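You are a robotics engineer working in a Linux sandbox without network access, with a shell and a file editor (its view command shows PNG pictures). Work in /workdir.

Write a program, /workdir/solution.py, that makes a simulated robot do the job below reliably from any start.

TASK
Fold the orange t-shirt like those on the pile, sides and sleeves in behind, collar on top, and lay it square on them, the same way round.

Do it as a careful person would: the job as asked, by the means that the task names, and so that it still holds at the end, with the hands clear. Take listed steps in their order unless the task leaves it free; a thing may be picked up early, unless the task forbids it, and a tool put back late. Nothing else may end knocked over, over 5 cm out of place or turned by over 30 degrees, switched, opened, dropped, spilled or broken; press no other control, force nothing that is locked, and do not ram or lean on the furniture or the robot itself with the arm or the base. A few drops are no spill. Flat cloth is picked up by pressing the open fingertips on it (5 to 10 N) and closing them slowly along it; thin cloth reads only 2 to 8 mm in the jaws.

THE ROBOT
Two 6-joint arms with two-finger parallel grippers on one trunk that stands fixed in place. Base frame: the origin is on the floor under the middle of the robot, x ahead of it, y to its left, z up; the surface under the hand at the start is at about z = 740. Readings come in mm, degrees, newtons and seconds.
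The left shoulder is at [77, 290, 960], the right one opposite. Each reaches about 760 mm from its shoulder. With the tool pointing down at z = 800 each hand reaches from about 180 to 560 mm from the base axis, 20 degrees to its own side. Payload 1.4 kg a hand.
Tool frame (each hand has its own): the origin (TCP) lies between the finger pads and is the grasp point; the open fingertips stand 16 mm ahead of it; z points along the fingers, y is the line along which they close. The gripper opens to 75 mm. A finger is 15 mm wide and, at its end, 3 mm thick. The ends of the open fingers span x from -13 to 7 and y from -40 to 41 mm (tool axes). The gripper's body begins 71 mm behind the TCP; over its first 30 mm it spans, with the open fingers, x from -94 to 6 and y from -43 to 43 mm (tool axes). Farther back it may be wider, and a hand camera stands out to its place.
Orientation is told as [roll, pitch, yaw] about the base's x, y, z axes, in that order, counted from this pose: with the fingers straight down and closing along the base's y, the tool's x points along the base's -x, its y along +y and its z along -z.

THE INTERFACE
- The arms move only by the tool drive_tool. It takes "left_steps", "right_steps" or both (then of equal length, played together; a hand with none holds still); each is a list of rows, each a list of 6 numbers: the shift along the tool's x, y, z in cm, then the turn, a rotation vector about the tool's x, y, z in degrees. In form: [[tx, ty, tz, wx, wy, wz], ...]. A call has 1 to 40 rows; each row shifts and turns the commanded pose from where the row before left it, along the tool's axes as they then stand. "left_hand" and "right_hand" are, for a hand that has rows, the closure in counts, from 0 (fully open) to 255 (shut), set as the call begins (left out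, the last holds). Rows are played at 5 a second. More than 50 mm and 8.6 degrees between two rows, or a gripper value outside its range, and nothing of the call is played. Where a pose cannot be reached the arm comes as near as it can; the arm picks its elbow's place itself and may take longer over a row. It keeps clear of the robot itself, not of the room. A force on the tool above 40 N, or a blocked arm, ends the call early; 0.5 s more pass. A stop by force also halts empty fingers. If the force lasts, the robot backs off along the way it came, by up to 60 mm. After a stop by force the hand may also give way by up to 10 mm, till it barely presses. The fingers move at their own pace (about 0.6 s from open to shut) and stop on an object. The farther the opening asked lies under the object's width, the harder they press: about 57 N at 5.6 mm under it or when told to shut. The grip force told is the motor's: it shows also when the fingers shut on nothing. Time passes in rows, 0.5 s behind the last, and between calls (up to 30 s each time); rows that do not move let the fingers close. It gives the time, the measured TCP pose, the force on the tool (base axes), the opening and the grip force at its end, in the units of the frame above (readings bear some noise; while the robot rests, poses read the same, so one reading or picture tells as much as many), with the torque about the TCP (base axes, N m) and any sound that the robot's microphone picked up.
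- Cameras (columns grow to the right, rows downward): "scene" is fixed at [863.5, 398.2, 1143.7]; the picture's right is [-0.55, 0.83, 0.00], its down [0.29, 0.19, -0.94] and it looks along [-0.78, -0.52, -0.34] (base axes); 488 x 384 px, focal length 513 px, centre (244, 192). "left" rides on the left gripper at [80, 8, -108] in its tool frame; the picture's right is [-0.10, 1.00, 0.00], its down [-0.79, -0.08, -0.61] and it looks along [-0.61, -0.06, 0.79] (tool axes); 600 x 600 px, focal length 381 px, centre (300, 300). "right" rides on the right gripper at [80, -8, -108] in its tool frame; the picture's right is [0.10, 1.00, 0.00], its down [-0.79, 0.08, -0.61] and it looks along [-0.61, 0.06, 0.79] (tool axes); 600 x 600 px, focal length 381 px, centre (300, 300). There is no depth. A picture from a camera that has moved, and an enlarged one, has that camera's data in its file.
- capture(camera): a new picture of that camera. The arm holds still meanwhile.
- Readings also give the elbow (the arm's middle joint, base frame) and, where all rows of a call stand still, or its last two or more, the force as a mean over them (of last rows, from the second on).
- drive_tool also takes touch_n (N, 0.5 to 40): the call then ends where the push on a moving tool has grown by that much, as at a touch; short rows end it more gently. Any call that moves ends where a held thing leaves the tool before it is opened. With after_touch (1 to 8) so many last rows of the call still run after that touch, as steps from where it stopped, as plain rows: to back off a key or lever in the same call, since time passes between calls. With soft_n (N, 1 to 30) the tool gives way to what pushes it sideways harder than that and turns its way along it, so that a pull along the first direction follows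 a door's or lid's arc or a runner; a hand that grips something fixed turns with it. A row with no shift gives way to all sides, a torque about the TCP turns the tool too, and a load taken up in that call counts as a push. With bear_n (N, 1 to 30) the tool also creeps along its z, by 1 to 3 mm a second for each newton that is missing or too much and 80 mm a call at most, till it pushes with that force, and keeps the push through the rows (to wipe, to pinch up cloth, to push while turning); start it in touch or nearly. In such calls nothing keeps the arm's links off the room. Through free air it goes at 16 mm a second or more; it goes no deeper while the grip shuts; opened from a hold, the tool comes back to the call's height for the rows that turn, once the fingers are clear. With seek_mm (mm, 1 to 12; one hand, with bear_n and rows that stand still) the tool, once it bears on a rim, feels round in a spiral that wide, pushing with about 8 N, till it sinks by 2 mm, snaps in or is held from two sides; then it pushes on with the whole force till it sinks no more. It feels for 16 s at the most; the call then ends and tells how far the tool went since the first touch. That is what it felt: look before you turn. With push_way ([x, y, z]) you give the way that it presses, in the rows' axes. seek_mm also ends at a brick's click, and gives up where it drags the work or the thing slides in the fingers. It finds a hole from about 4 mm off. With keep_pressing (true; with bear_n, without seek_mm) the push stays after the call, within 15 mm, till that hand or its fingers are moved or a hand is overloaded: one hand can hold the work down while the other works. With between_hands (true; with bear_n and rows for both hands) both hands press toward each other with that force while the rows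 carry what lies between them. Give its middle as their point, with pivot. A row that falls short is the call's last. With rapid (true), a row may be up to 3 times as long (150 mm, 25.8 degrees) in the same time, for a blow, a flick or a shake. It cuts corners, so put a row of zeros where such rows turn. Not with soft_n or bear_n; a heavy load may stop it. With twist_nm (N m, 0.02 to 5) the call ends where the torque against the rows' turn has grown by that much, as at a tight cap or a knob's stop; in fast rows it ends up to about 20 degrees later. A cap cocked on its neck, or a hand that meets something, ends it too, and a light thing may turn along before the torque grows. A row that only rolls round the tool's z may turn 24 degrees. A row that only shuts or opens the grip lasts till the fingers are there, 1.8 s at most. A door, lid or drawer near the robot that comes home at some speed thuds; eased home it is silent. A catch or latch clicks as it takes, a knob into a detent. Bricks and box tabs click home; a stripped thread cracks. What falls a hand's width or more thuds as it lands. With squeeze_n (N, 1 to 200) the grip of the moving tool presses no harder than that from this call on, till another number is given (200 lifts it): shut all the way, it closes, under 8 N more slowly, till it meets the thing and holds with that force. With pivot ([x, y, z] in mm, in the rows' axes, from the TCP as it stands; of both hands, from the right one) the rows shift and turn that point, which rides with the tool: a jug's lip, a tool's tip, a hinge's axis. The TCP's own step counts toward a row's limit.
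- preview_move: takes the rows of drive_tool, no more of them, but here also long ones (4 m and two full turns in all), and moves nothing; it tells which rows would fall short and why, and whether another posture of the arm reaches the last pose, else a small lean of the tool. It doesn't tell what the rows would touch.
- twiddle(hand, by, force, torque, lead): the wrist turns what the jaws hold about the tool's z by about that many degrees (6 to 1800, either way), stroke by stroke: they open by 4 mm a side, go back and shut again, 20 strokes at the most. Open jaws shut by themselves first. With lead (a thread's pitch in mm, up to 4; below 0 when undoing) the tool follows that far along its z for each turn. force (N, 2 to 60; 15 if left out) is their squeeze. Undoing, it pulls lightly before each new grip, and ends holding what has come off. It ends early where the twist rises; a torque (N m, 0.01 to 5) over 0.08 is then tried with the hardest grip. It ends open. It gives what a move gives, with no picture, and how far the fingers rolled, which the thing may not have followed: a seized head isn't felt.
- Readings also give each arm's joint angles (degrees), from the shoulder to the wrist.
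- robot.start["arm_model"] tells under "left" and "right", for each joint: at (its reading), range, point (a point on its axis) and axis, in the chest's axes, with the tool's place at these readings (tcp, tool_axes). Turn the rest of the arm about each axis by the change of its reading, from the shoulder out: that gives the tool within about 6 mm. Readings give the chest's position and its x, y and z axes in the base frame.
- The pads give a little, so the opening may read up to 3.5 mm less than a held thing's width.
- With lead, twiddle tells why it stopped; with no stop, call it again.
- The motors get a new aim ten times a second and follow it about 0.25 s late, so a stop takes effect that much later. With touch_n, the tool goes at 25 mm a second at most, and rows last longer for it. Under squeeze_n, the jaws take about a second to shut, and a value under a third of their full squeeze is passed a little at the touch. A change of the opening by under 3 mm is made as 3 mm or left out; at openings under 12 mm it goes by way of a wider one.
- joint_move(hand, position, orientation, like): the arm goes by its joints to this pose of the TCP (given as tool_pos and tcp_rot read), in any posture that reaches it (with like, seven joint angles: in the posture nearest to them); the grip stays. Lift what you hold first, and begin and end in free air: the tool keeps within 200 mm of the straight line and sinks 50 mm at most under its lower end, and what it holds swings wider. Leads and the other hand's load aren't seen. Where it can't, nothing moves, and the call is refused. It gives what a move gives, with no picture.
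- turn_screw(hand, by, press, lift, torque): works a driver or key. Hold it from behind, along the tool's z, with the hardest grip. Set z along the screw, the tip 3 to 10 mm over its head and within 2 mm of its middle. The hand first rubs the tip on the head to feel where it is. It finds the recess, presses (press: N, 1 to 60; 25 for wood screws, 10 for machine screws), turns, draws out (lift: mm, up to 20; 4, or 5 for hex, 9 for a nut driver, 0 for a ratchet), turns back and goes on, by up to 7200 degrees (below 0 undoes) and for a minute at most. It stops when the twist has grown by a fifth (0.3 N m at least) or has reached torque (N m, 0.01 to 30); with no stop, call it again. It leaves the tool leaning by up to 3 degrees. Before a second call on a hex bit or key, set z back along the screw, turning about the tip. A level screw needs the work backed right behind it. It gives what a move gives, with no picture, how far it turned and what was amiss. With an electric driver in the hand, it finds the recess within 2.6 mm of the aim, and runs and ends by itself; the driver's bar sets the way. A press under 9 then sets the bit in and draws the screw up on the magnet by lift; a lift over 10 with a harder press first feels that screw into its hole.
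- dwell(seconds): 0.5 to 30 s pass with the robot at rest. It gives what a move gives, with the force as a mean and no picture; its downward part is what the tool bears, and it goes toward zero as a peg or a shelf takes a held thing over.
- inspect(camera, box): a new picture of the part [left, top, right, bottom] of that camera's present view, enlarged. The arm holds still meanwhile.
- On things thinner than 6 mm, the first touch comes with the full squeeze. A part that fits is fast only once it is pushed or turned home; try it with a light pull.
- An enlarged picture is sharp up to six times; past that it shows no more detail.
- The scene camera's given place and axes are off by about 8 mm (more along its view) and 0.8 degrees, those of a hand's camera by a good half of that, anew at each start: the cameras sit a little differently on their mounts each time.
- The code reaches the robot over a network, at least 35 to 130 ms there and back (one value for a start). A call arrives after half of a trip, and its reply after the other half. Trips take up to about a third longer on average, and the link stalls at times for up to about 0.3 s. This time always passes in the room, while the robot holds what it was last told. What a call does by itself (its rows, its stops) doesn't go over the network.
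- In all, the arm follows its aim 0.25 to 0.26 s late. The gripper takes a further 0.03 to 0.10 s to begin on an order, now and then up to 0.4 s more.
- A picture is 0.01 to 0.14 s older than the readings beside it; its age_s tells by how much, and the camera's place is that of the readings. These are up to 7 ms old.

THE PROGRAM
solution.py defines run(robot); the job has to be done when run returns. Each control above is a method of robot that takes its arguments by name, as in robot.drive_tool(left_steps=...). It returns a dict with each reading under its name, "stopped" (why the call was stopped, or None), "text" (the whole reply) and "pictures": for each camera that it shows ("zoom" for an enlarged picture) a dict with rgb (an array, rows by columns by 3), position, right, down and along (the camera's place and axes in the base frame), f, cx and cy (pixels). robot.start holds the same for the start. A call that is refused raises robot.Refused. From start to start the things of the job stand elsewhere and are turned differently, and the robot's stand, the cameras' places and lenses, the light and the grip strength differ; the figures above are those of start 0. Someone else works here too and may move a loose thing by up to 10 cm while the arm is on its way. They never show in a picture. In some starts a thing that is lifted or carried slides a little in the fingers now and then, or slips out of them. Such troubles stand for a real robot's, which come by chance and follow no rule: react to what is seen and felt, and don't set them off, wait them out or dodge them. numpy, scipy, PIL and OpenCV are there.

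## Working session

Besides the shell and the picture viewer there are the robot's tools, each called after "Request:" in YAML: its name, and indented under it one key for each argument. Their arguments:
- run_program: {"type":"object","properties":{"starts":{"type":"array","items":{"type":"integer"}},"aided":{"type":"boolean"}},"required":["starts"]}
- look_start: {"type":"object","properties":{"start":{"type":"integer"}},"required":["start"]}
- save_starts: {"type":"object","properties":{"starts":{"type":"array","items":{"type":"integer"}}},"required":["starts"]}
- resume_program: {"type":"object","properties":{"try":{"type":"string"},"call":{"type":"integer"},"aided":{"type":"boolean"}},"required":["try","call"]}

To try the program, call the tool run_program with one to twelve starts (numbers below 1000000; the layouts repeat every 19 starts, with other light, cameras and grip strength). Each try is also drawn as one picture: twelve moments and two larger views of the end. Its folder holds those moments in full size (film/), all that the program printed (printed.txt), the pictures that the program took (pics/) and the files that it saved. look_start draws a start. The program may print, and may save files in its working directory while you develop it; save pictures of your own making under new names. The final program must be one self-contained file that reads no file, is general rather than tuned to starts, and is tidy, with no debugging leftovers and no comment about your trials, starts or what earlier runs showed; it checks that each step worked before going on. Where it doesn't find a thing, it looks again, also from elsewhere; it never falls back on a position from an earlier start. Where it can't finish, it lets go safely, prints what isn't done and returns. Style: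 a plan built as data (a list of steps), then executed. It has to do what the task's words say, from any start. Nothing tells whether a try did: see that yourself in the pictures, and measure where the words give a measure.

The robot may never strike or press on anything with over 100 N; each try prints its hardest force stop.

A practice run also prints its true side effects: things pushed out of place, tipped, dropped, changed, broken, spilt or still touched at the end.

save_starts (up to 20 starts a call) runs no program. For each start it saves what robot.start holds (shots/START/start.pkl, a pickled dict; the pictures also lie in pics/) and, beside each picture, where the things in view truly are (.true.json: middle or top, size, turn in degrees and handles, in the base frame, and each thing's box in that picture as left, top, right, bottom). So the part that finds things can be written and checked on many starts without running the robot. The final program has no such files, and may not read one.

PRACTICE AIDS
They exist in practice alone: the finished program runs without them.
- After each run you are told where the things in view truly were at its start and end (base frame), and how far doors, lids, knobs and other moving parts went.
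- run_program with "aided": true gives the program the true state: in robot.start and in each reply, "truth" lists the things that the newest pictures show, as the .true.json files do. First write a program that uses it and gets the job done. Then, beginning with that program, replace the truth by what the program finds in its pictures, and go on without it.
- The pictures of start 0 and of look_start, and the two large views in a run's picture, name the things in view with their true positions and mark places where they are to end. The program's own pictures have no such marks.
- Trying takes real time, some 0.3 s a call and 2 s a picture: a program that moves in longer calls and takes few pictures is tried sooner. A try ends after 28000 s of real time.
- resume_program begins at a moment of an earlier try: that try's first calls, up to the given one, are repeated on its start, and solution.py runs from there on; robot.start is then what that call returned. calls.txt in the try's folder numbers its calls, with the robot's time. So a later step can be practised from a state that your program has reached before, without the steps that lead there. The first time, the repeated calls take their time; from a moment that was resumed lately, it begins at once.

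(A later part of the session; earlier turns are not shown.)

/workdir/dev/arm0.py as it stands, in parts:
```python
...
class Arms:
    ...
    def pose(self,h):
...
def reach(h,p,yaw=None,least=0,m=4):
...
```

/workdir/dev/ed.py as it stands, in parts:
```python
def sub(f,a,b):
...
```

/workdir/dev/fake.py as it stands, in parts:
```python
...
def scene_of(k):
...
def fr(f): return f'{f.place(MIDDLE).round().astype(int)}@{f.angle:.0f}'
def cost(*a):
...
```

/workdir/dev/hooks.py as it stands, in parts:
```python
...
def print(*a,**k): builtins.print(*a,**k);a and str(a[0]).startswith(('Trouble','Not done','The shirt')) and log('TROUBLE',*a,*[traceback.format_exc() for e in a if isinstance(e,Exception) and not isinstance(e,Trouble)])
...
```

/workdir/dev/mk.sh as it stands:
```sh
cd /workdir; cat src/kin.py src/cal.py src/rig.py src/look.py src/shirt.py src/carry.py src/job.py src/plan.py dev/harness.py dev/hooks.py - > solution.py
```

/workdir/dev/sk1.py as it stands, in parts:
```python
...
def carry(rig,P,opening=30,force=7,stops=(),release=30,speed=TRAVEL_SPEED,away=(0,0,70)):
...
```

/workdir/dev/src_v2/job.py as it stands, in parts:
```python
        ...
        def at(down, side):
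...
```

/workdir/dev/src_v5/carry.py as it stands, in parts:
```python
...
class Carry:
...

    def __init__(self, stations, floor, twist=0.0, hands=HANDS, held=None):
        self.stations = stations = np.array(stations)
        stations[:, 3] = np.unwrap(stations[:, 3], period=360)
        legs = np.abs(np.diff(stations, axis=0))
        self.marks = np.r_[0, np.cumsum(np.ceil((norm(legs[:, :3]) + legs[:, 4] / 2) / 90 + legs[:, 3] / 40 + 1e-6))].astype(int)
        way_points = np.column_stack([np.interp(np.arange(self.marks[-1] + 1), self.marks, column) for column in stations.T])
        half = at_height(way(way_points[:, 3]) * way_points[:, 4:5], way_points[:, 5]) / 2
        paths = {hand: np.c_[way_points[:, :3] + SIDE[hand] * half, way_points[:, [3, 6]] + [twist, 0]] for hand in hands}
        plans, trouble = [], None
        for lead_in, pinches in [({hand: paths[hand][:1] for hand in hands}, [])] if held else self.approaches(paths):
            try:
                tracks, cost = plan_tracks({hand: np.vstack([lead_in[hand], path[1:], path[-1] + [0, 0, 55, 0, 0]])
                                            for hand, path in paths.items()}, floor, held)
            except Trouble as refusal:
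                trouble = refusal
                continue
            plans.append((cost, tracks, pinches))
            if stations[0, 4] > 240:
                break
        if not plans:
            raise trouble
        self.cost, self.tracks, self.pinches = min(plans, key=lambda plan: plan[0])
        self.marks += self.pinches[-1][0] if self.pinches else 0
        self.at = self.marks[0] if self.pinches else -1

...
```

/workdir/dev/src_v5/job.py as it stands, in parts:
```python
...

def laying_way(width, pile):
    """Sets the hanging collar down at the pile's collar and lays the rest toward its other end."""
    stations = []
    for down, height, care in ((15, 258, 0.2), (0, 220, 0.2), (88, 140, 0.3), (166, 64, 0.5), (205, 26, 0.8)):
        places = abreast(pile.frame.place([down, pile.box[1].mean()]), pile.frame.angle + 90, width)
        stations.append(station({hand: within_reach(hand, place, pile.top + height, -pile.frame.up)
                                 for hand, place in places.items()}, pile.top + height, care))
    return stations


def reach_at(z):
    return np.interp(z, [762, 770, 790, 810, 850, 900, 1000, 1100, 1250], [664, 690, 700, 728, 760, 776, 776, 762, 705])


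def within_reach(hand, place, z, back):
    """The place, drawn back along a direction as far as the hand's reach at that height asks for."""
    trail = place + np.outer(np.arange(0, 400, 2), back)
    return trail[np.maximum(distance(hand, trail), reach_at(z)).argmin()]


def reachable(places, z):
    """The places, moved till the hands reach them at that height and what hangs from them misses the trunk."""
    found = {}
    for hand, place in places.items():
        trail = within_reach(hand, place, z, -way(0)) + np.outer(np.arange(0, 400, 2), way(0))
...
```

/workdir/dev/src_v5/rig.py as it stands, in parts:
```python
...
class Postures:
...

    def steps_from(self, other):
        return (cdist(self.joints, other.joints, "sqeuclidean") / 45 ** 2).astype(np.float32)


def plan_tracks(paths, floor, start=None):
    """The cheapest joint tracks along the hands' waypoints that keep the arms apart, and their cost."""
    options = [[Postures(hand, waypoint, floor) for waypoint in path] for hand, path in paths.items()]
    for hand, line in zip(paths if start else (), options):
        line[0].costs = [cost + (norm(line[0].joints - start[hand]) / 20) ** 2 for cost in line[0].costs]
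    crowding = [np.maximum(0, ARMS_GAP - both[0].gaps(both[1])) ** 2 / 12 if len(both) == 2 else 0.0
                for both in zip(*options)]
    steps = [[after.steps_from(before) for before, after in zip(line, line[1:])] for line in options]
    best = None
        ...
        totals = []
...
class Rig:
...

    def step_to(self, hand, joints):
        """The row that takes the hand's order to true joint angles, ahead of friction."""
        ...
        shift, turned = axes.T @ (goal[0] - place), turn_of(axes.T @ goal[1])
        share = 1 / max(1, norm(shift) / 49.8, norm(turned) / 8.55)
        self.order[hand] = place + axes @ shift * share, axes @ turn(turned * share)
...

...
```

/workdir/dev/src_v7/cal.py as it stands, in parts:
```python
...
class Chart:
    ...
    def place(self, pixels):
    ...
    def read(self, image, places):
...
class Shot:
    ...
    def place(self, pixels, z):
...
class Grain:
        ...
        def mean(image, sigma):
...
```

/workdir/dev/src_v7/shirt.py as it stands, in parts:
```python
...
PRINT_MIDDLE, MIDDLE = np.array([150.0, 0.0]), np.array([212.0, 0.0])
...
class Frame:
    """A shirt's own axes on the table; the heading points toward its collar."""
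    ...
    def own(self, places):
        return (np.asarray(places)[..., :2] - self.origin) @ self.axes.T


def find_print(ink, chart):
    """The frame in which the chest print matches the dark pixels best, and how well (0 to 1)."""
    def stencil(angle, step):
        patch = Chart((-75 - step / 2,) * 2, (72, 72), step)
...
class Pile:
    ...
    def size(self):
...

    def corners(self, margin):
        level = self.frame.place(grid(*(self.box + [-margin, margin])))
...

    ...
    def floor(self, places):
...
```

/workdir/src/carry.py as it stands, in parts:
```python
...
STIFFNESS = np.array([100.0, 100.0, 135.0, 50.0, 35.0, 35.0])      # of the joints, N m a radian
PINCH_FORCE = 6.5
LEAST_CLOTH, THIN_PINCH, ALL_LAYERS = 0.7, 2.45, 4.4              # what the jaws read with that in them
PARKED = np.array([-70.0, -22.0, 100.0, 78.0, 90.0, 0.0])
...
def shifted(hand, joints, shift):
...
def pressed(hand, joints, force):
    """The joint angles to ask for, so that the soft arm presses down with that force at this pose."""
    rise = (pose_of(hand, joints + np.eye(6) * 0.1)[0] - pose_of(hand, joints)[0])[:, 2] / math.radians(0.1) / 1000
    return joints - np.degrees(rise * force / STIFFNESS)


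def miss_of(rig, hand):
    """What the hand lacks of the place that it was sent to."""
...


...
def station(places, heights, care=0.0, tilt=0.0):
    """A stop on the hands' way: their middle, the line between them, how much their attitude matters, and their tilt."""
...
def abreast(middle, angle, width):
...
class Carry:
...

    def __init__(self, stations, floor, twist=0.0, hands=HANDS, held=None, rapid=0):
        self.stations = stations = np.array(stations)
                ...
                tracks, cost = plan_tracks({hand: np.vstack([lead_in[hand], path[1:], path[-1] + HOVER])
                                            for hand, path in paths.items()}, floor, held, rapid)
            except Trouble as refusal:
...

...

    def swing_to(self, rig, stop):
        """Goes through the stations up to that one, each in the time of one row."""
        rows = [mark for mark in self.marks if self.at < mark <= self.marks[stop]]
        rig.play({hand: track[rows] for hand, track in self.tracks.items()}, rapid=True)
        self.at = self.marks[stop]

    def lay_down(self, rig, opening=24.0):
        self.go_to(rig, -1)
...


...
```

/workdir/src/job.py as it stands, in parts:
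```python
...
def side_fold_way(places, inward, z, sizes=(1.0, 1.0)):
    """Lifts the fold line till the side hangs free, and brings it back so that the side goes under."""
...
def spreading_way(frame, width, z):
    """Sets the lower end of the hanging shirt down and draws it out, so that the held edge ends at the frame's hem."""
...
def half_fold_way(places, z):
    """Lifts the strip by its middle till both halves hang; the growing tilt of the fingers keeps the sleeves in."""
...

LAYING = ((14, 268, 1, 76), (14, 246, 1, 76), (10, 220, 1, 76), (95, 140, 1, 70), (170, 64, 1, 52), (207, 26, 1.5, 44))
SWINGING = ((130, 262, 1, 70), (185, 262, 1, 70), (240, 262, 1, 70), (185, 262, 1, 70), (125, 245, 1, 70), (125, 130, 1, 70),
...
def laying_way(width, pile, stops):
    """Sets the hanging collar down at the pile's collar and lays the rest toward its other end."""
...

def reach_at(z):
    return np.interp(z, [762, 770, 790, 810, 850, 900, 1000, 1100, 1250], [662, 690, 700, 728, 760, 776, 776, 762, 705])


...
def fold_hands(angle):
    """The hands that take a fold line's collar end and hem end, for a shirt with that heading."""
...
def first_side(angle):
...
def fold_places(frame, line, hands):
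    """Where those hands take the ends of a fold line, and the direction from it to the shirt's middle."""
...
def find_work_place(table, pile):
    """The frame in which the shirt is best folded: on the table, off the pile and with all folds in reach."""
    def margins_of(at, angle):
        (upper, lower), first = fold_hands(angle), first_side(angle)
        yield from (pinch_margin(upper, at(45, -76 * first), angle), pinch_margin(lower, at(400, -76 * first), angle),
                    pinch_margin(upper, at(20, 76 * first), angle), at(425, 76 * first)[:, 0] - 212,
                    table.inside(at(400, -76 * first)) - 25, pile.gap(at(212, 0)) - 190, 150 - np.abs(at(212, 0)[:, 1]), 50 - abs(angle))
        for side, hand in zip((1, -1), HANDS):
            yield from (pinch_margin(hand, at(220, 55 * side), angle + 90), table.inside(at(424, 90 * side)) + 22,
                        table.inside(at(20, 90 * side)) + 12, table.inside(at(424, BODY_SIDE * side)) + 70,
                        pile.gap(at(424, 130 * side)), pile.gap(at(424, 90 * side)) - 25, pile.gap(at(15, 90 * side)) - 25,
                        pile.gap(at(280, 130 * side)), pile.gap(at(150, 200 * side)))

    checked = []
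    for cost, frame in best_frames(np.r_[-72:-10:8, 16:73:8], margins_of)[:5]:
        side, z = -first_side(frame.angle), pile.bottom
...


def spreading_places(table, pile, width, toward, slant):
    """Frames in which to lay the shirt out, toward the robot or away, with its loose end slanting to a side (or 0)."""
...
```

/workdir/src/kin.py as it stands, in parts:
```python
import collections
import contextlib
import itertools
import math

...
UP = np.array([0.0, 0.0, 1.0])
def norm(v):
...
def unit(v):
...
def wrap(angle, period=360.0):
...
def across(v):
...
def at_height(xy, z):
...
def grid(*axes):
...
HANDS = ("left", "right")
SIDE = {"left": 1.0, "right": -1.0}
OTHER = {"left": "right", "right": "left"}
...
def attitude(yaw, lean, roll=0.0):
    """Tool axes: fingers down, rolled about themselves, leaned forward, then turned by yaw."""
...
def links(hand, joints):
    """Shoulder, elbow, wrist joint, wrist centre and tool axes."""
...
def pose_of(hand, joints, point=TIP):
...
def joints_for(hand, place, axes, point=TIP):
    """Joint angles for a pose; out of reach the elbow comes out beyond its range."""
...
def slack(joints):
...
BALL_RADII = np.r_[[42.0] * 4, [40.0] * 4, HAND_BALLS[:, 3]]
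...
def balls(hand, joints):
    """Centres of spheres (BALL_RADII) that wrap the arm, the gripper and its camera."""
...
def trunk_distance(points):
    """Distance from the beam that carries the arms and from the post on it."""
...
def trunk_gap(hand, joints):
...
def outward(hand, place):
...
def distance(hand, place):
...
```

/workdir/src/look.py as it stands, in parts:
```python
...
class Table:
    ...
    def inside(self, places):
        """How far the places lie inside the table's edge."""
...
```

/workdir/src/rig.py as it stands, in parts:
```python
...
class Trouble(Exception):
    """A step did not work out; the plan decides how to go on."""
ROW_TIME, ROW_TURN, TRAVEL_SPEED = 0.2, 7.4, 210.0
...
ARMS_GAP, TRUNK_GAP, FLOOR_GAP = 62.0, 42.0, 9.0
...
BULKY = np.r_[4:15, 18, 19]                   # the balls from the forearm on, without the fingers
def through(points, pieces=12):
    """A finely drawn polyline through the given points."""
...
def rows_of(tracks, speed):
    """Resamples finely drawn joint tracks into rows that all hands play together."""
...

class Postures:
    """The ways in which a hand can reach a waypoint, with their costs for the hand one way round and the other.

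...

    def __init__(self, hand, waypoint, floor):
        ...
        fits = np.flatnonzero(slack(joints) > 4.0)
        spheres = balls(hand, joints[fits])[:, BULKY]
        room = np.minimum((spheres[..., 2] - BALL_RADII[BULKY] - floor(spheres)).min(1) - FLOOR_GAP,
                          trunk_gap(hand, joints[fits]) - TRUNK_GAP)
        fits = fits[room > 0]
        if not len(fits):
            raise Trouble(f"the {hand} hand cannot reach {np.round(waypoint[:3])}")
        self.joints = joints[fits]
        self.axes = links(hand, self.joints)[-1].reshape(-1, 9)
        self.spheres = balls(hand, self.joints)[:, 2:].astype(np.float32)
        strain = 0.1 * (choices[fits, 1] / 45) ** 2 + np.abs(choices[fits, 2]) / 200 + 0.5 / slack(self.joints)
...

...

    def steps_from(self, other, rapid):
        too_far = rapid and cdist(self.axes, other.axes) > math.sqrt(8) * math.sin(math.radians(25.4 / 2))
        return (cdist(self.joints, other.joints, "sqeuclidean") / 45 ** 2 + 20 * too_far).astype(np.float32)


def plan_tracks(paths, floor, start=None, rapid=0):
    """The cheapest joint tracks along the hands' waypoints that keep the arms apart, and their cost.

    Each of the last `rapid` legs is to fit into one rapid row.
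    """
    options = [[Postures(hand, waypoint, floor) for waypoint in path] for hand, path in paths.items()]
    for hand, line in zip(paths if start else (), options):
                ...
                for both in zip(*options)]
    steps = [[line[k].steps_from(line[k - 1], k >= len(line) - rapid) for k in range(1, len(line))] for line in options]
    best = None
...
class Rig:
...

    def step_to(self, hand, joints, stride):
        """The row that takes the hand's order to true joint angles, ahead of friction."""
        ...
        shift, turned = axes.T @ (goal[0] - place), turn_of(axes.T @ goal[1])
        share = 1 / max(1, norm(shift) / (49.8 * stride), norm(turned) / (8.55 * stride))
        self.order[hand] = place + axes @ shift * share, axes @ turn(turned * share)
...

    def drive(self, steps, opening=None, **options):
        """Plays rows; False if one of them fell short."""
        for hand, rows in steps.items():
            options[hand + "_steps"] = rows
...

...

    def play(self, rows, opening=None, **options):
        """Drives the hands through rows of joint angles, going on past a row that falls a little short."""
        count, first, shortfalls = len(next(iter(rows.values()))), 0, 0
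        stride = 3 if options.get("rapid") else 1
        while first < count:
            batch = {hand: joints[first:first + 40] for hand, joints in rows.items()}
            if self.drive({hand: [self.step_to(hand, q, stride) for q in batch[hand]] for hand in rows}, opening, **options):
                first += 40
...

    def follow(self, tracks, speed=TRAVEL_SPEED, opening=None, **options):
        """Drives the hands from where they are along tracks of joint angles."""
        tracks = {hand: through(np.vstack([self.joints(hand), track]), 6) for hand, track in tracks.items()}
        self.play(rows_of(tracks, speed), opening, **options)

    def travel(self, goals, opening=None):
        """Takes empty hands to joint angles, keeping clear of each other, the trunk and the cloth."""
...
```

```bash
cd /workdir; rm -rf dev/src_v8; cp -r src dev/src_v8; cat dev/ed.py; python3 - <<'E'
exec(open('dev/ed.py').read())
sub('rig','''class Postures:''','''def has_room(hand, joints, floor):
    """Whether the arm keeps clear of the trunk and of what lies below it."""
    spheres = balls(hand, joints)[..., BULKY, :]
    return ((spheres[..., 2] - BALL_RADII[BULKY] - floor(spheres)).min(-1) > FLOOR_GAP) & (trunk_gap(hand, joints) > TRUNK_GAP)


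class Postures:''')
sub('rig','''        spheres = balls(hand, joints[fits])[:, BULKY]
        room = np.minimum((spheres[..., 2] - BALL_RADII[BULKY] - floor(spheres)).min(1) - FLOOR_GAP,
                          trunk_gap(hand, joints[fits]) - TRUNK_GAP)
        fits = fits[room > 0]
''','''        fits = fits[has_room(hand, joints[fits], floor)]
''')
sub('rig','''    def steps_from(self, other, rapid):
        too_far = rapid and cdist(self.axes, other.axes) > math.sqrt(8) * math.sin(math.radians(25.4 / 2))
        return (cdist(self.joints, other.joints, "sqeuclidean") / 45 ** 2 + 20 * too_far).astype(np.float32)
''','''    def steps_from(self, other):
        return (cdist(self.joints, other.joints, "sqeuclidean") / 45 ** 2).astype(np.float32)
''')
sub('rig','''        self.axes = links(hand, self.joints)[-1].reshape(-1, 9)
''','')
sub('rig','''def plan_tracks(paths, floor, start=None, rapid=0):
    """The cheapest joint tracks along the hands' waypoints that keep the arms apart, and their cost.

    Each of the last `rapid` legs is to fit into one rapid row.
    """
''','''def plan_tracks(paths, floor, start=None):
    """The cheapest joint tracks along the hands' waypoints that keep the arms apart, and their cost."""
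''')
sub('rig','steps_from(line[k - 1], k >= len(line) - rapid)','steps_from(line[k - 1])')
sub('rig','def step_to(self, hand, joints, stride):','def step_to(self, hand, joints):')
sub('rig','norm(shift) / (49.8 * stride), norm(turned) / (8.55 * stride))','norm(shift) / 49.8, norm(turned) / 8.55)')
sub('rig','''    def drive(self, steps, opening=None, **options):
        """Plays rows; False if one of them fell short."""
''','''    def drive(self, steps, opening=None):
        """Plays rows; False if one of them fell short."""
        options = {}
''')
sub('rig','def play(self, rows, opening=None, **options):','def play(self, rows, opening=None):')
sub('rig','''        stride = 3 if options.get("rapid") else 1
''','')
sub('rig','[self.step_to(hand, q, stride) for q in batch[hand]] for hand in rows}, opening, **options):','[self.step_to(hand, q) for q in batch[hand]] for hand in rows}, opening):')
sub('rig','speed=TRAVEL_SPEED, opening=None, **options):','speed=TRAVEL_SPEED, opening=None):')
sub('rig','self.play(rows_of(tracks, speed), opening, **options)','self.play(rows_of(tracks, speed), opening)')
sub('kin','import contextlib\n','import contextlib\nimport copy\n')
sub('carry','''    """The joint angles to ask for, so that the soft arm presses down with that force at this pose."""
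    rise = (pose_of(hand, joints + np.eye(6) * 0.1)[0] - pose_of(hand, joints)[0])[:, 2] / math.radians(0.1) / 1000
    return joints - np.degrees(rise * force / STIFFNESS)
''','''    """The joint angles to ask for, so that the soft arm presses with that force at this pose."""
    levers = (pose_of(hand, joints + np.eye(6) * 0.1)[0] - pose_of(hand, joints)[0]) / math.radians(0.1) / 1000
    return joints + np.degrees(levers @ force / STIFFNESS)
''')
sub('carry','PINCH_FORCE = 6.5','PINCH_FORCE = -6.5 * UP')
sub('carry','held=None, rapid=0):','held=None):')
sub('carry','floor, held, rapid)','floor, held)')
sub('carry','''    def swing_to(self, rig, stop):
        """Goes through the stations up to that one, each in the time of one row."""
        rows = [mark for mark in self.marks if self.at < mark <= self.marks[stop]]
        rig.play({hand: track[rows] for hand, track in self.tracks.items()}, rapid=True)
        self.at = self.marks[stop]

''','')
open('src/carry.py','a').write('''
# ---------------------------------------------------------------- sliding the pile

STROKE_ATTITUDES = grid(np.arange(-180, 180, 20), [0, 10, 18, 24, 30, 36, 42, 50], np.arange(-90, 91, 30))
FINGER_ROOTS = grid([-97, 3], [-43, 43], [-87])                    # from the fingertips, in tool axes


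def stroke(points, floor, cost_of):
    """The hand and the joint angles that take the fingertips through the points in the attitude that costs least."""
    found = []
    for hand in HANDS:
        axes = attitude(*(STROKE_ATTITUDES + [outward(hand, points.mean(0)), 0, 0]).T)
        joints = joints_for(hand, points[:, None], axes)
        fits = np.flatnonzero(((slack(joints) > 4.0) & has_room(hand, joints, floor)).all(0))
        costs = cost_of(axes[fits]) + 60 / slack(joints[:, fits]).min(0)
        found += [(cost, hand, joints[:, index]) for cost, index in zip(costs, fits)]
    if not found:
        raise Trouble("no hand can slide the pile that way")
    return min(found, key=lambda one: one[0])[1:]


def drag(rig, pile, goal):
    """Presses the shut fingers on the pile, ahead of its middle, and draws it to the goal frame."""
    onward = unit(goal.place(pile.box.mean(1)) - pile.middle)
    spots = pile.middle + np.arange(150)[:, None] * onward
    first = spots[pile.gap(spots) < -34][-1]
    line = at_height(through([first, goal.place(pile.frame.own(first)) + 6 * onward], 8), pile.top + 5)
    hand, track = stroke(np.vstack([line[0] + 60 * UP, line, line[-1] + 60 * UP]), pile.floor,
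                         lambda axes: np.degrees(np.arccos(np.minimum(-axes[:, 2, 2], 1))))
    rig.travel({hand: track[0], OTHER[hand]: PARKED}, 0.0)
    rig.follow({hand: [track[1], pressed(hand, track[1], PINCH_FORCE)]}, 100)
    rig.follow({hand: [pressed(hand, joints, PINCH_FORCE + at_height(4 * onward, 0)) for joints in track[1:-1]]}, 50)
    rig.follow({hand: track[-2:]})


def push(rig, pile, first, shift):
    """Pushes the pile from that place on its edge, so low that only its lowest shirt is touched."""
    onward, last = unit(shift), first + shift
    line = at_height(through([first - 35 * onward, last], 8), pile.bottom + 6)
    way_out = at_height([last - 35 * onward] * 2, pile.bottom + np.array([20, 110]))
    hand, track = stroke(np.vstack([line[0] + 104 * UP, line, way_out]), lambda _: pile.bottom,
                         lambda axes: np.maximum((onward @ axes[:, :2] @ FINGER_ROOTS.T).max(1), -15))
    rig.travel({hand: track[0], OTHER[hand]: PARKED}, 0.0)
    rig.follow({hand: [shifted(hand, track[1], 8 * UP)]}, 120)
    rig.follow({hand: shifted(hand, track[1:-2], miss_of(rig, hand))}, 50)
    rig.follow({hand: track[-2:]}, 120)

''')
sub('shirt','''        return (np.asarray(places)[..., :2] - self.origin) @ self.axes.T
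''','''        return (np.asarray(places)[..., :2] - self.origin) @ self.axes.T

    def carried(self, before, after):
        """This frame, moved along with another."""
        return Frame(after.place(before.own(self.origin)), wrap(self.angle + after.angle - before.angle))
''')
sub('shirt','''    def corners(self, margin):''','''    def shifted(self, shift):
        other = copy.copy(self)
        other.frame = Frame(self.frame.origin + shift, self.frame.angle)
        return other

    def corners(self, margin):''')
s=open('src/job.py').read()
a=s.index('LAYING = ');b=s.index('def reach_at')
s=s[:a]+'''def laying_way(width, pile):
    """Sets the hanging collar down at the pile's collar and lays the rest toward its other end."""
    return [station(abreast(pile.frame.place([down, pile.box[1].mean()]), pile.frame.angle + 90, width), pile.top + height, care, tilt)
            for down, height, care, tilt in
            ((14, 268, 1, 76), (14, 246, 1, 76), (10, 220, 1, 76), (95, 140, 1, 70), (170, 64, 1, 52), (207, 26, 1.5, 44))]


def laying_margin(pile, shifts=0.0):
    """How far within the reach of both hands the pile stands, or would stand after those shifts."""
    margins = []
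    for hand in HANDS:
        first, last = (pile.frame.place([down, 50 * SIDE[hand]]) + shifts for down in (10, 207))
        margins += [790 - distance(hand, first), 700 - distance(hand, last), trunk_distance(at_height(last, 860.0)) - 70]
    return np.min(margins, 0)


def handy_place(pile, table):
    """The pile, shifted on the table as little as it takes for both hands to reach it with ease."""
    shifts = grid(np.arange(-600, 601, 5), np.arange(-600, 601, 5))
    lacks = [30 - laying_margin(pile, shifts)] + [15 - table.inside(corner[:2] + shifts) for corner in pile.corners(0)[:4]]
    return pile.shifted(shifts[(20 * np.maximum(lacks, 0).sum(0) + norm(shifts)).argmin()])


'''+s[b:]
open('src/job.py','w').write(s)
sub('job','''    """The frame in which the shirt is best folded: on the table, off the pile and with all folds in reach."""
''','''    """The frame in which the shirt is best folded: on the table, off the pile and with all folds in reach."""
    later = pile if laying_margin(pile) > 0 else handy_place(pile, table)

    def gap(places):
        return np.minimum(pile.gap(places), later.gap(places) - 10)

''')
sub('job','pile.gap(at(212, 0)) - 190','gap(at(212, 0)) - 180')
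sub('job','pile.gap(at(424, 90 * side)) - 25, pile.gap(at(15, 90 * side)) - 25','gap(at(424, 90 * side)) - 15, gap(at(15, 90 * side)) - 15')
sub('job','np.r_[-72:-10:8, 16:73:8]','np.r_[-96:-10:8, 16:97:8]')
E
sh dev/mk.sh </dev/null; cat > dev/t32.py <<'E'
from fake import *
import sys
for k in map(int,sys.argv[1:]):
    t,p=scene_of(k);t0=time.time()
    q=handy_place(p,t);f=find_work_place(t,p);H=fold_hands(f.angle);s1=first_side(f.angle)
    print(k,'margin',round(laying_margin(p)),'park',q.middle,p.frame.own(q.middle)-p.box.mean(1),'work',fr(f),round(time.time()-t0,1),'gap',q.gap(f.place(grid(range(0,425,20),[-85,85]))).min().round(),'inside',t.inside(f.place(grid([0,424],[-85,85]))))
    pl={h:f.place([220,48*SIDE[h]]) for h in HANDS};st=half_fold_way(pl,740)
    ln=lambda f,s:fold_places(f,[[45,76*s],[400,76*s]],H)
    print('  x2',cost(side_fold_way(*ln(f,-s1),740),p.floor),'x3',cost(st,q.floor),cost(st+laying_way(st[-1][4],q),q.floor))
    for pp in (p,q):
      for tw in(0,1):
        for w,sl in((250,0),(420,0),(260,s1)):
            g=spreading_places(t,pp,w,tw,sl)[0];sw=[station(abreast(np.array([430,f.place(MIDDLE)[1]/2]),90,w),1205)]+spreading_way(g,w,740)
            print('    ',['away','toward'][tw],w,fr(g),cost(sw,p.floor,90,HANDS,{h:joints_for(h,np.array([430,50+SIDE[h]*w/2,1205]),attitude(0,55)) for h in HANDS}),'in',t.inside(g.place(grid([0,406],[-w/2,w/2]))).min().round(),'gap',pp.gap(g.place(grid(range(0,407,20),[-w/2,0,w/2]))).min().round(),end='')
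        print()
E
cd dev; time python3 t32.py 1 17 15 11 6
```

```text
def sub(f,a,b):
    f='/workdir/'+f;s=open(f).read();assert s.count(a)==1,(f,a,s.count(a));open(f,'w').write(s.replace(a,b))
def cut(f,a,b,new=''):
    f='/workdir/'+f;s=open(f).read();i=s.index(a);j=s.index(b,i) if b else len(s);open(f,'w').write(s[:i]+new+s[j:])Traceback (most recent call last):
  File "<stdin>", line 2, in <module>
  File "<string>", line 2, in sub
FileNotFoundError: [Errno 2] No such file or directory: '/workdir/rig'
Traceback (most recent call last):
  File "/workdir/dev/t32.py", line 5, in <module>
    q=handy_place(p,t);f=find_work_place(t,p);H=fold_hands(f.angle);s1=first_side(f.angle)
      ^^^^^^^^^^^
NameError: name 'handy_place' is not defined

real	0m0.372s
user	0m0.473s
sys	0m0.057s
```

```bash
cd /workdir; cat > dev/ed.py <<'E'
def _p(f): return '/workdir/'+(f if '.' in f else f'src/{f}.py')
def sub(f,a,b):
    f=_p(f);s=open(f).read()
    if s.count(a)!=1: print('FAILED',f,a,s.count(a));return
    open(f,'w').write(s.replace(a,b))
def cut(f,a,b,new=''):
    f=_p(f);s=open(f).read()
    if a not in s or b and b not in s[s.index(a):]: print('FAILED cut',f,a,b);return
    i=s.index(a);j=s.index(b,i) if b else len(s);open(f,'w').write(s[:i]+new+s[j:])
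E
ls -t /tmp/bash_jobs.$UID/ | head -3; ls /tmp/bash_jobs.$UID/$(ls -t /tmp/bash_jobs.$UID/ | sed -n 2p); grep -l handy_place /tmp/bash_jobs.$UID/*/* /tmp/* 2>/dev/null | head
```

```text
3e43aa856713
3e43aa856713
```

```bash
cd /workdir; cat > /tmp/e.py <<'E'
exec(open('dev/ed.py').read())
sub('rig','''class Postures:''','''def has_room(hand, joints, floor):
    """Whether the arm keeps clear of the trunk and of what lies below it."""
    spheres = balls(hand, joints)[..., BULKY, :]
    return ((spheres[..., 2] - BALL_RADII[BULKY] - floor(spheres)).min(-1) > FLOOR_GAP) & (trunk_gap(hand, joints) > TRUNK_GAP)


class Postures:''')
cut('rig','        spheres = balls(hand, joints[fits])[:, BULKY]','        if not len(fits):','        fits = fits[has_room(hand, joints[fits], floor)]\n')
cut('rig','    def steps_from(','    options = [[Postures','''    def steps_from(self, other):
        return (cdist(self.joints, other.joints, "sqeuclidean") / 45 ** 2).astype(np.float32)


def plan_tracks(paths, floor, start=None):
    """The cheapest joint tracks along the hands' waypoints that keep the arms apart, and their cost."""
''')
sub('rig','''        self.axes = links(hand, self.joints)[-1].reshape(-1, 9)
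''','')
sub('rig','steps_from(line[k - 1], k >= len(line) - rapid)','steps_from(line[k - 1])')
sub('rig','def step_to(self, hand, joints, stride):','def step_to(self, hand, joints):')
sub('rig','norm(shift) / (49.8 * stride), norm(turned) / (8.55 * stride))','norm(shift) / 49.8, norm(turned) / 8.55)')
sub('rig','''    def drive(self, steps, opening=None, **options):
        """Plays rows; False if one of them fell short."""
''','''    def drive(self, steps, opening=None):
        """Plays rows; False if one of them fell short."""
        options = {}
''')
sub('rig','def play(self, rows, opening=None, **options):','def play(self, rows, opening=None):')
sub('rig','''        stride = 3 if options.get("rapid") else 1
''','')
sub('rig','q, stride) for q in batch[hand]] for hand in rows}, opening, **options):','q) for q in batch[hand]] for hand in rows}, opening):')
sub('rig','speed=TRAVEL_SPEED, opening=None, **options):','speed=TRAVEL_SPEED, opening=None):')
sub('rig','self.play(rows_of(tracks, speed), opening, **options)','self.play(rows_of(tracks, speed), opening)')
sub('kin','import contextlib\n','import contextlib\nimport copy\n')
cut('carry','    """The joint angles to ask for','def miss_of','''    """The joint angles to ask for, so that the soft arm presses with that force at this pose."""
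    levers = (pose_of(hand, joints + np.eye(6) * 0.1)[0] - pose_of(hand, joints)[0]) / math.radians(0.1) / 1000
    return joints + np.degrees(levers @ force / STIFFNESS)


''')
sub('carry','PINCH_FORCE = 6.5','PINCH_FORCE = -6.5 * UP')
sub('carry','held=None, rapid=0):','held=None):')
sub('carry','floor, held, rapid)','floor, held)')
cut('carry','    def swing_to(','    def lay_down(')
open('src/carry.py','a').write('''
# ---------------------------------------------------------------- sliding the pile

STROKE_ATTITUDES = grid(np.arange(-180, 180, 20), [0, 10, 18, 24, 30, 36, 42, 50], np.arange(-90, 91, 30))
FINGER_ROOTS = grid([-97, 3], [-43, 43], [-87])                    # from the fingertips, in tool axes


def stroke(points, floor, cost_of):
    """The hand and the joint angles that take the fingertips through the points in the attitude that costs least."""
    found = []
    for hand in HANDS:
        axes = attitude(*(STROKE_ATTITUDES + [outward(hand, points.mean(0)), 0, 0]).T)
        joints = joints_for(hand, points[:, None], axes)
        fits = np.flatnonzero(((slack(joints) > 4.0) & has_room(hand, joints, floor)).all(0))
        costs = cost_of(axes[fits]) + 60 / slack(joints[:, fits]).min(0)
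        found += [(cost, hand, joints[:, index]) for cost, index in zip(costs, fits)]
    if not found:
        raise Trouble("no hand can slide the pile that way")
    return min(found, key=lambda one: one[0])[1:]


def drag(rig, pile, goal):
    """Presses the shut fingers on the pile, ahead of its middle, and draws it to the goal frame."""
    onward = unit(goal.place(pile.box.mean(1)) - pile.middle)
    spots = pile.middle + np.arange(150)[:, None] * onward
    first = spots[pile.gap(spots) < -34][-1]
    line = at_height(through([first, goal.place(pile.frame.own(first)) + 6 * onward], 8), pile.top + 5)
    hand, track = stroke(np.vstack([line[0] + 60 * UP, line, line[-1] + 60 * UP]), pile.floor,
                         lambda axes: np.degrees(np.arccos(np.minimum(-axes[:, 2, 2], 1))))
    rig.travel({hand: track[0], OTHER[hand]: PARKED}, 0.0)
    rig.follow({hand: [track[1], pressed(hand, track[1], PINCH_FORCE)]}, 100)
    rig.follow({hand: [pressed(hand, joints, PINCH_FORCE + at_height(4 * onward, 0)) for joints in track[1:-1]]}, 50)
    rig.follow({hand: track[-2:]})


def push(rig, pile, first, shift):
    """Pushes the pile from that place on its edge, so low that only its lowest shirt is touched."""
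    onward, last = unit(shift), first + shift
    line = at_height(through([first - 35 * onward, last], 8), pile.bottom + 6)
    way_out = at_height([last - 35 * onward] * 2, pile.bottom + np.array([20, 110]))
    hand, track = stroke(np.vstack([line[0] + 104 * UP, line, way_out]), lambda _: pile.bottom,
                         lambda axes: np.maximum((onward @ axes[:, :2] @ FINGER_ROOTS.T).max(1), -15))
    rig.travel({hand: track[0], OTHER[hand]: PARKED}, 0.0)
    rig.follow({hand: [shifted(hand, track[1], 8 * UP)]}, 120)
    rig.follow({hand: shifted(hand, track[1:-2], miss_of(rig, hand))}, 50)
    rig.follow({hand: track[-2:]}, 120)

''')
sub('shirt','''        return (np.asarray(places)[..., :2] - self.origin) @ self.axes.T
''','''        return (np.asarray(places)[..., :2] - self.origin) @ self.axes.T

    def carried(self, before, after):
        """This frame, moved along with another."""
        return Frame(after.place(before.own(self.origin)), wrap(self.angle + after.angle - before.angle))
''')
sub('shirt','''    def corners(self, margin):''','''    def shifted(self, shift):
        other = copy.copy(self)
        other.frame = Frame(self.frame.origin + shift, self.frame.angle)
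        return other

    def corners(self, margin):''')
cut('job','LAYING = ','def reach_at','''def laying_way(width, pile):
    """Sets the hanging collar down at the pile's collar and lays the rest toward its other end."""
    return [station(abreast(pile.frame.place([down, pile.box[1].mean()]), pile.frame.angle + 90, width), pile.top + height, care, tilt)
            for down, height, care, tilt in
            ((14, 268, 1, 76), (14, 246, 1, 76), (10, 220, 1, 76), (95, 140, 1, 70), (170, 64, 1, 52), (207, 26, 1.5, 44))]


def laying_margin(pile, shifts=0.0):
    """How far within the reach of both hands the pile stands, or would stand after those shifts."""
    margins = []
    for hand in HANDS:
        first, last = (pile.frame.place([down, 50 * SIDE[hand]]) + shifts for down in (10, 207))
        margins += [790 - distance(hand, first), 700 - distance(hand, last), trunk_distance(at_height(last, 860.0)) - 70]
    return np.min(margins, 0)


def handy_place(pile, table):
    """The pile, shifted on the table as little as it takes for both hands to reach it with ease."""
    shifts = grid(np.arange(-600, 601, 5), np.arange(-600, 601, 5))
    lacks = [30 - laying_margin(pile, shifts)] + [15 - table.inside(corner[:2] + shifts) for corner in pile.corners(0)[:4]]
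    return pile.shifted(shifts[(20 * np.maximum(lacks, 0).sum(0) + norm(shifts)).argmin()])


''')
sub('job','''off the pile and with all folds in reach."""
''','''off the pile and with all folds in reach."""
    later = pile if laying_margin(pile) > 0 else handy_place(pile, table)

    def gap(places):
        return np.minimum(pile.gap(places), later.gap(places))

''')
sub('job','pile.gap(at(212, 0)) - 190','gap(at(212, 0)) - 190')
sub('job','pile.gap(at(424, 90 * side)) - 25, pile.gap(at(15, 90 * side)) - 25','gap(at(424, 90 * side)) - 25, gap(at(15, 90 * side)) - 25')
sub('job','np.r_[-72:-10:8, 16:73:8]','np.r_[-96:-10:8, 16:97:8]')
E
python3 /tmp/e.py; sh dev/mk.sh </dev/null; cd dev; time python3 t32.py 1 17 15 11 6
```

```text
1 margin -82 park [ 668.7 -104.4] [ 61.8 107.2] work [480 140]@16 3.5 gap 66.0 inside [379.4 460.7   8.1  89.4]
  x2 5 x3 10 39
     away 250 [480 140]@165 10 in 21.0 gap 96.0     away 420 [480 180]@175 8 in -34.0 gap 70.0     away 260 [480 220]@155 25 in 97.0 gap 156.0
     toward 250 [470 160]@-15 13 in 36.0 gap 96.0     toward 420 [480 210]@-15 12 in 5.0 gap 82.0     toward 260 [450 120]@15 12 in -33.0 gap 108.0
     away 250 [480 260]@150 24 in 144.0 gap 84.0     away 420 [470 280]@170 9 in 33.0 gap 45.0     away 260 [480 260]@150 23 in 139.0 gap 83.0
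     toward 250 [470 210]@-20 14 in 82.0 gap 25.0     toward 420 [480 210]@-15 12 in 5.0 gap -25.0     toward 260 [440 130]@15 12 in -33.0 gap 19.0
17 margin -74 park [ 642.7 -130.4] [ -1.9 106. ] work [460 120]@24 3.9 gap 91.0 inside [472.3 535.9  76.3 140. ]
  x2 3 x3 11 40
     away 250 [480 140]@165 10 in 121.0 gap 94.0     away 420 [480 180]@175 7 in 66.0 gap 68.0     away 260 [480 220]@155 25 in 197.0 gap 154.0
     toward 250 [470 100]@-10 12 in 85.0 gap 53.0     toward 420 [480 120]@-10 10 in 37.0 gap 12.0     toward 260 [450  30]@20 13 in 6.0 gap 54.0
     away 250 [480 260]@150 24 in 244.0 gap 84.0     away 420 [470 280]@170 9 in 133.0 gap 44.0     away 260 [480 260]@150 24 in 239.0 gap 82.0
     toward 250 [470 210]@-20 14 in 182.0 gap 24.0     toward 420 [460 190]@-10 10 in 73.0 gap -31.0     toward 260 [430 120]@15 <the left hand cannot reach [209. 195. 762.]> in 53.0 gap 30.0
15 margin -9 park [581.7  87.6] [38.8  4.2] work [340 190]@-72 5.1 gap -21.0 inside [-55.7  96.3 135.2 287.2]
  x2 3 x3 <the hands would wring the cloth or meet each other> <the hands would wring the cloth or meet each other>
     away 250 [440 390]@150 <the hands would wring the cloth or meet each other> in 153.0 gap 11.0     away 420 [470 310]@150 19 in 36.0 gap -23.0     away 260 [390 310]@185 12 in -10.0 gap -17.0
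     toward 250 [450 340]@-30 <the right hand cannot reach [219. 329. 762.]> in 128.0 gap -54.0     toward 420 [470 360]@-30 <the right hand cannot reach [197. 275. 762.]> in 75.0 gap -40.0     toward 260 [450 340]@-30 <the right hand cannot reach [217. 324. 762.]> in 125.0 gap -55.0
     away 250 [440 400]@150 <the hands would wring the cloth or meet each other> in 160.0 gap 14.0     away 420 [440 240]@185 9 in -75.0 gap -67.0     away 260 [420 170]@205 8 in -86.0 gap -86.0
     toward 250 [450 360]@-30 <the right hand cannot reach [219. 343. 762.]> in 142.0 gap -44.0     toward 420 [470 370]@-30 <the right hand cannot reach [197. 285. 762.]> in 82.0 gap -72.0     toward 260 [450 360]@-30 <the right hand cannot reach [211. 344. 762.]> in 139.0 gap -45.0
11 margin -143 park [ 347.6 -311.7] [ 40.2 329.6] work [480  10]@48 7.0 gap 26.0 inside [147.6 -23.9 170.6  -0.9]
  x2 8 x3 19s 41s
     away 250 [ 480 -180]@200 13 in 4.0 gap 179.0     away 420 [ 480 -190]@185 9 in -82.0 gap 119.0     away 260 [ 460 -140]@170 9 in -82.0 gap 224.0
     toward 250 [ 480 -220]@25 16 in 52.0 gap 175.0     toward 420 [ 480 -260]@20 14 in -8.0 gap 106.0     toward 260 [ 480 -250]@30 18 in 82.0 gap 157.0
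     away 250 [ 510 -120]@200 10 in -17.0 gap -87.0     away 420 [ 520 -150]@190 9 in -79.0 gap -44.0     away 260 [ 460 -140]@170 9 in -82.0 gap -54.0
     toward 250 [550 -60]@5 15 in -49.0 gap 6.0     toward 420 [ 530 -160]@20 12 in -43.0 gap -25.0     toward 260 [ 540 -170]@30 14 in 68.0 gap -37.0
6 margin 113 park [ 462.5 -203. ] [0. 0.] work [470 120]@16 3.9 gap 106.0 inside [482.5 435.   75.   27.5]
  x2 5 x3 10 21s
     away 250 [480 150]@165 10 in 28.0 gap 101.0     away 420 [480 150]@175 7 in 35.0 gap 41.0     away 260 [480 220]@155 26 in 18.0 gap 134.0
     toward 250 [470 180]@-15 13 in 35.0 gap 127.0     toward 420 [470 130]@-5 10 in 42.0 gap 20.0     toward 260 [440  90]@15 13 in 5.0 gap 43.0
     away 250 [480 150]@165 10 in 28.0 gap 101.0     away 420 [480 150]@175 7 in 35.0 gap 41.0     away 260 [480 220]@155 26 in 18.0 gap 134.0
     toward 250 [470 180]@-15 13 in 35.0 gap 127.0     toward 420 [470 130]@-5 10 in 42.0 gap 20.0     toward 260 [440  90]@15 13 in 5.0 gap 43.0
real	0m59.177s
user	0m52.726s
sys	0m6.621s
```

```bash
cd /workdir; cat > /tmp/e.py <<'E'
exec(open('dev/ed.py').read())
cut('carry','STROKE_ATTITUDES =',None,'''STROKE_ATTITUDES = grid(np.arange(-180, 180, 15), [0, 10, 18, 24, 30, 36, 42, 50, 58], np.arange(-90, 91, 30))
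HAND_CORNERS = np.vstack([grid([-97, 3], [-12, 12], [-87]) * share for share in (0.2, 0.4, 0.7)]       # from the fingertips
                         + [grid([-97, -47, 3], [-43, 0, 43], [-87]), grid([50, 101], [-24, 24], [-100])])
PILE_GYRATION, PACKET_HEIGHT = 165.0, 50.0


def stroke(points, floor, cost_of):
    """The hand and the joint angles that take the fingertips through the points in the attitude that costs least."""
    found = []
    for hand in HANDS:
        axes = attitude(*(STROKE_ATTITUDES + [outward(hand, points.mean(0)), 0, 0]).T)
        joints, costs = joints_for(hand, points[:, None], axes), cost_of(axes)
        fits = np.flatnonzero(np.isfinite(costs) & (slack(joints) > 4.0).all(0))
        found += [(costs[k] + 60 / slack(joints[:, k]).min(), hand, joints[:, k])
                  for k in fits[has_room(hand, joints[:, fits], floor).all(0)]]
    if not found:
        raise Trouble("no hand can slide the pile that way")
    return min(found, key=lambda one: one[0])[1:]


def drag(rig, pile, goal):
    """Presses the shut fingers on the pile, ahead of its middle and as upright as can be, and draws it to the goal."""
    shift = goal.middle - pile.middle
    spots = pile.middle + np.arange(150)[:, None] * unit(shift)
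    first = spots[pile.gap(spots) < -34][-1]
    line = at_height(through([first, first + shift + 6 * unit(shift)], 8), pile.top + 5)
    hand, track = stroke(np.vstack([line[0] + 60 * UP, line, line[-1] + 60 * UP]), pile.floor,
                         lambda axes: 60 * norm(axes[:, :2, 2]))
    rig.travel({hand: track[0], OTHER[hand]: PARKED}, 0.0)
    rig.follow({hand: [track[1], pressed(hand, track[1], PINCH_FORCE)]}, 100)
    rig.follow({hand: [pressed(hand, joints, PINCH_FORCE + at_height(4 * unit(shift), 0)) for joints in track[1:-1]]}, 50)
    rig.follow({hand: track[-2:]})


def pushes(pile, goal):
    """Places on the pile's edges and short shifts for the fingers, those first that take it nearest to the goal."""
    lack, found = goal.middle - pile.middle, []
    for axis, sign in itertools.product((0, 1), (1, -1)):
        onward = sign * pile.frame.axes[axis]
        length = min(lack @ onward, 80)
        for offset in np.linspace(-1, 1, 13) * (pile.size[1 - axis] / 2 - 22) if length > 8 else ():
            skew = wrap(goal.frame.angle - pile.frame.angle) + math.degrees(offset * length / PILE_GYRATION ** 2)
            found.append((math.hypot(norm(lack - length * onward), 4 * skew),
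                          pile.middle - onward * pile.size[axis] / 2 + offset * across(onward), length * onward))
    return [one[1:] for one in sorted(found, key=lambda one: one[0])]


def pushing_stroke(pile, goal):
    """The best push that a hand can make so low, and leaning so far off, that it touches only the lowest shirt."""
    for first, shift in pushes(pile, goal):
        def overhang(axes):
            corners = at_height(first, pile.bottom) + HAND_CORNERS @ axes.transpose(0, 2, 1)
            depth = np.minimum(-pile.gap(corners), pile.top + PACKET_HEIGHT - corners[..., 2]).max(1)
            return np.where(depth < 0, np.maximum(depth, -8), np.inf)

        back = -30 * unit(shift)
        line = at_height(through([first + back, first + shift], 4), pile.bottom + 6)
        way_out = at_height([first + shift + back] * 2, pile.bottom + np.array([16, 110]))
        with contextlib.suppress(Trouble):
            return stroke(np.vstack([line[0] + 104 * UP, line, way_out]), lambda _: pile.bottom, overhang)
    raise Trouble("no hand can push the pile back")


def push(rig, pile, goal):
    hand, track = pushing_stroke(pile, goal)
    rig.travel({hand: track[0], OTHER[hand]: PARKED}, 0.0)
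    rig.follow({hand: [shifted(hand, track[1], height * UP) for height in (55, 8)]}, 120)
    rig.follow({hand: shifted(hand, track[1:-2], miss_of(rig, hand))}, 50)
    rig.follow({hand: track[-2:]}, 120)

''')
cut('job','def handy_place','def reach_at','''def room_beside(pile, shifts=0.0):
    """How far the pile keeps from the middle of what both hands reach, on the side where it leaves more room."""
    return np.maximum(*(pile.gap(np.array([450.0, aside]) - shifts) for aside in (130, -130)))


def handy_place(pile, table):
    """The pile, shifted on the table as little as it takes for both hands to reach it with ease and to have room."""
    shifts = grid(np.arange(-600, 601, 5), np.arange(-600, 601, 5))
    lacks = [30 - laying_margin(pile, shifts), 215 - room_beside(pile, shifts)]
    lacks += [15 - table.inside(corner[:2] + shifts) for corner in pile.corners(0)[:4]]
    return pile.shifted(shifts[(20 * np.maximum(lacks, 0).sum(0) + norm(shifts)).argmin()])


''')
E
python3 /tmp/e.py; sh dev/mk.sh </dev/null; cat > dev/t33.py <<'E'
from fake import *
import fake,sys
fake.room_beside=lambda p,s=0.: p.gap(np.array([450.,130])-s)
def sim(p,first,shift,c):
    f=p.frame;m=p.middle;a=f.angle;n=20;q=first.copy()
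    for _ in range(n):
        v=shift/n;r=q-m;w=(r[0]*v[1]-r[1]*v[0])/(c*c+r@r);m=m+v-w*across(r);a+=math.degrees(w);q=q+v
    p=p.shifted(0);p.frame=Frame(m,a,p.box.mean(1));return p
for k in map(int,sys.argv[1:]):
  t,p=scene_of(k);q0=handy_place(p,t);print(k,'room',fake.room_beside(p),'park',q0.middle)
  shift=q0.middle-p.middle;sp=p.middle+np.arange(150)[:,None]*unit(shift);first=sp[p.gap(sp)<-34][-1]
  line=at_height(through([first,first+shift],8),p.top+5);h,tr=stroke(np.vstack([line[0]+60*UP,line,line[-1]+60*UP]),p.floor,lambda axes:60*norm(axes[:,:2,2]))
  print('  drag',h,first,'tilt',round(math.degrees(math.acos(-pose_of(h,tr[1])[1][2,2]))),tr[1].round())
  for c in (90,140):
    q=sim(p,first,shift,c);print('  parked',q.middle,round(q.frame.angle))
    for i in range(9):
        if norm(q.middle-p.middle)<15: break
        t0=time.time()
        try: h,tr=pushing_stroke(q,p)
        except Trouble as e: print(e);break
        a,b=pose_of(h,tr[[1,-3]])[0][:,:2];a=a+30*unit(b-a);o=q.frame.own(a)-q.box.mean(1);q=sim(q,a,b-a,c)
        print('     ',h,o.round(),round(norm(b-a)),'tilt',round(math.degrees(math.acos(-pose_of(h,tr[1])[1][2,2]))),tr[1].round(),'->',(q.middle-p.middle).round(),round(q.frame.angle-p.frame.angle),round(time.time()-t0,1))
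E
cd dev; time python3 t33.py 1 17 15 11
```

```text
1 room 335.246002115978 park [ 668.7 -104.4]
  drag right [ 724.6 -118.4] tilt 42 [ 19.  73.  45.  20.  91. -89.]
  parked [ 668.7 -104.4] 46
      right [ 0. 92.] 80 tilt 50 [ 40.  66.  69.   6. 124. -26.] -> [-62. -26.] 0 0.0
      right [112.   0.] 62 tilt 50 [ -2.  52. 101. -23.  83.  54.] -> [-20.  19.] 0 0.0
      right [15. 92.] 27 tilt 50 [ 31.  75.  52.   6. 109. -44.] -> [1. 2.] 2 0.1
  parked [ 668.7 -104.4] 46
      right [ 0. 92.] 80 tilt 50 [ 40.  66.  69.   6. 124. -26.] -> [-62. -26.] 0 0.0
      right [112.   0.] 62 tilt 50 [ -2.  52. 101. -23.  83.  54.] -> [-20.  19.] 0 0.0
      right [15. 92.] 27 tilt 50 [ 31.  75.  52.   6. 109. -44.] -> [1. 1.] 1 0.1
17 room 333.4936205945226 park [ 642.7 -130.4]
  drag right [ 676.6 -164.3] tilt 30 [ 17.  65.  55.  30.  90. -90.]
  parked [ 642.7 -130.4] 46
      right [ 0. 92.] 80 tilt 50 [ 40.  59.  84.  -1. 124. -25.] -> [-17.  19.] 0 0.0
      right [ 0. 92.] 26 tilt 50 [ 31.  63.  75.   1. 122. -29.] -> [1. 1.] 0 0.0
  parked [ 642.7 -130.4] 46
      right [ 0. 92.] 80 tilt 50 [ 40.  59.  84.  -1. 124. -25.] -> [-17.  19.] 0 0.0
      right [ 0. 92.] 26 tilt 50 [ 31.  63.  75.   1. 122. -29.] -> [1. 1.] 0 0.0
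15 room 36.34223995266447 park [666.7 -87.4]
  drag right [629.4  48. ] tilt 36 [28. 70. 49. 26. 93. 95.]
  parked [666.7 -87.4] 46
      right [113.   0.] 80 tilt 50 [  2.  48. 109. -24.  68.  41.] -> [ 111. -142.] 0 0.3
      right [112.  -0.] 26 tilt 50 [ 11.  55.  95. -20.  85.  56.] -> [ 128. -124.] 0 0.3
no hand can push the pile back
  parked [666.7 -87.4] 46
      right [113.   0.] 80 tilt 50 [  2.  48. 109. -24.  68.  41.] -> [ 111. -142.] 0 0.3
      right [112.  -0.] 26 tilt 50 [ 11.  55.  95. -20.  85.  56.] -> [ 128. -124.] 0 0.3
no hand can push the pile back
11 room 646.6917534868635 park [ 347.6 -311.7]
  drag right [ 182.6 -530.4] tilt 0 [-52.  16. 133.  32.  90. -73.]
  parked [ 347.6 -311.7] -44
      right [-0. 92.] 80 tilt 36 [ 25.  60.  75.  59. 124.  22.] -> [144. 207.] 0 0.0
      right [-0. 92.] 80 tilt 42 [ 18.  49.  96.  54. 128.  59.] -> [ 89. 150.] 0 0.0
      right [-0. 92.] 80 tilt 42 [  8.  43. 110.  50. 127.  65.] -> [33. 92.] 0 0.0
      right [ 0. 92.] 80 tilt 50 [ -5.  45. 112.  57. 129.  77.] -> [-22.  35.] 0 0.0
      right [-0. 92.] 10 tilt 50 [-21.  41. 121.  48. 132.  70.] -> [-29.  28.] 0 0.3
      right [113. -70.] 40 tilt 10 [-129.   16.  147.   11.   82.   39.] -> [ 2. 16.] 7 0.2
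      right [-90.  92.] 14 tilt 42 [-23.  36. 122.  16. 132.  20.] -> [-7. 11.] 4 0.0
  parked [ 347.6 -311.7] -44
      right [-0. 92.] 80 tilt 36 [ 25.  60.  75.  59. 124.  22.] -> [144. 207.] 0 0.0
      right [-0. 92.] 80 tilt 42 [ 18.  49.  96.  54. 128.  59.] -> [ 89. 150.] 0 0.0
      right [-0. 92.] 80 tilt 42 [  8.  43. 110.  50. 127.  65.] -> [33. 92.] 0 0.0
      right [-0. 92.] 80 tilt 50 [ -5.  45. 112.  57. 129.  77.] -> [-22.  35.] 0 0.0
      right [-0. 92.] 10 tilt 50 [-21.  41. 121.  48. 132.  70.] -> [-29.  28.] 0 0.2
      right [112. -70.] 40 tilt 10 [-129.   16.  147.   11.   82.   39.] -> [ 2. 10.] 5 0.2
real	0m3.595s
user	0m3.662s
sys	0m0.070s
```

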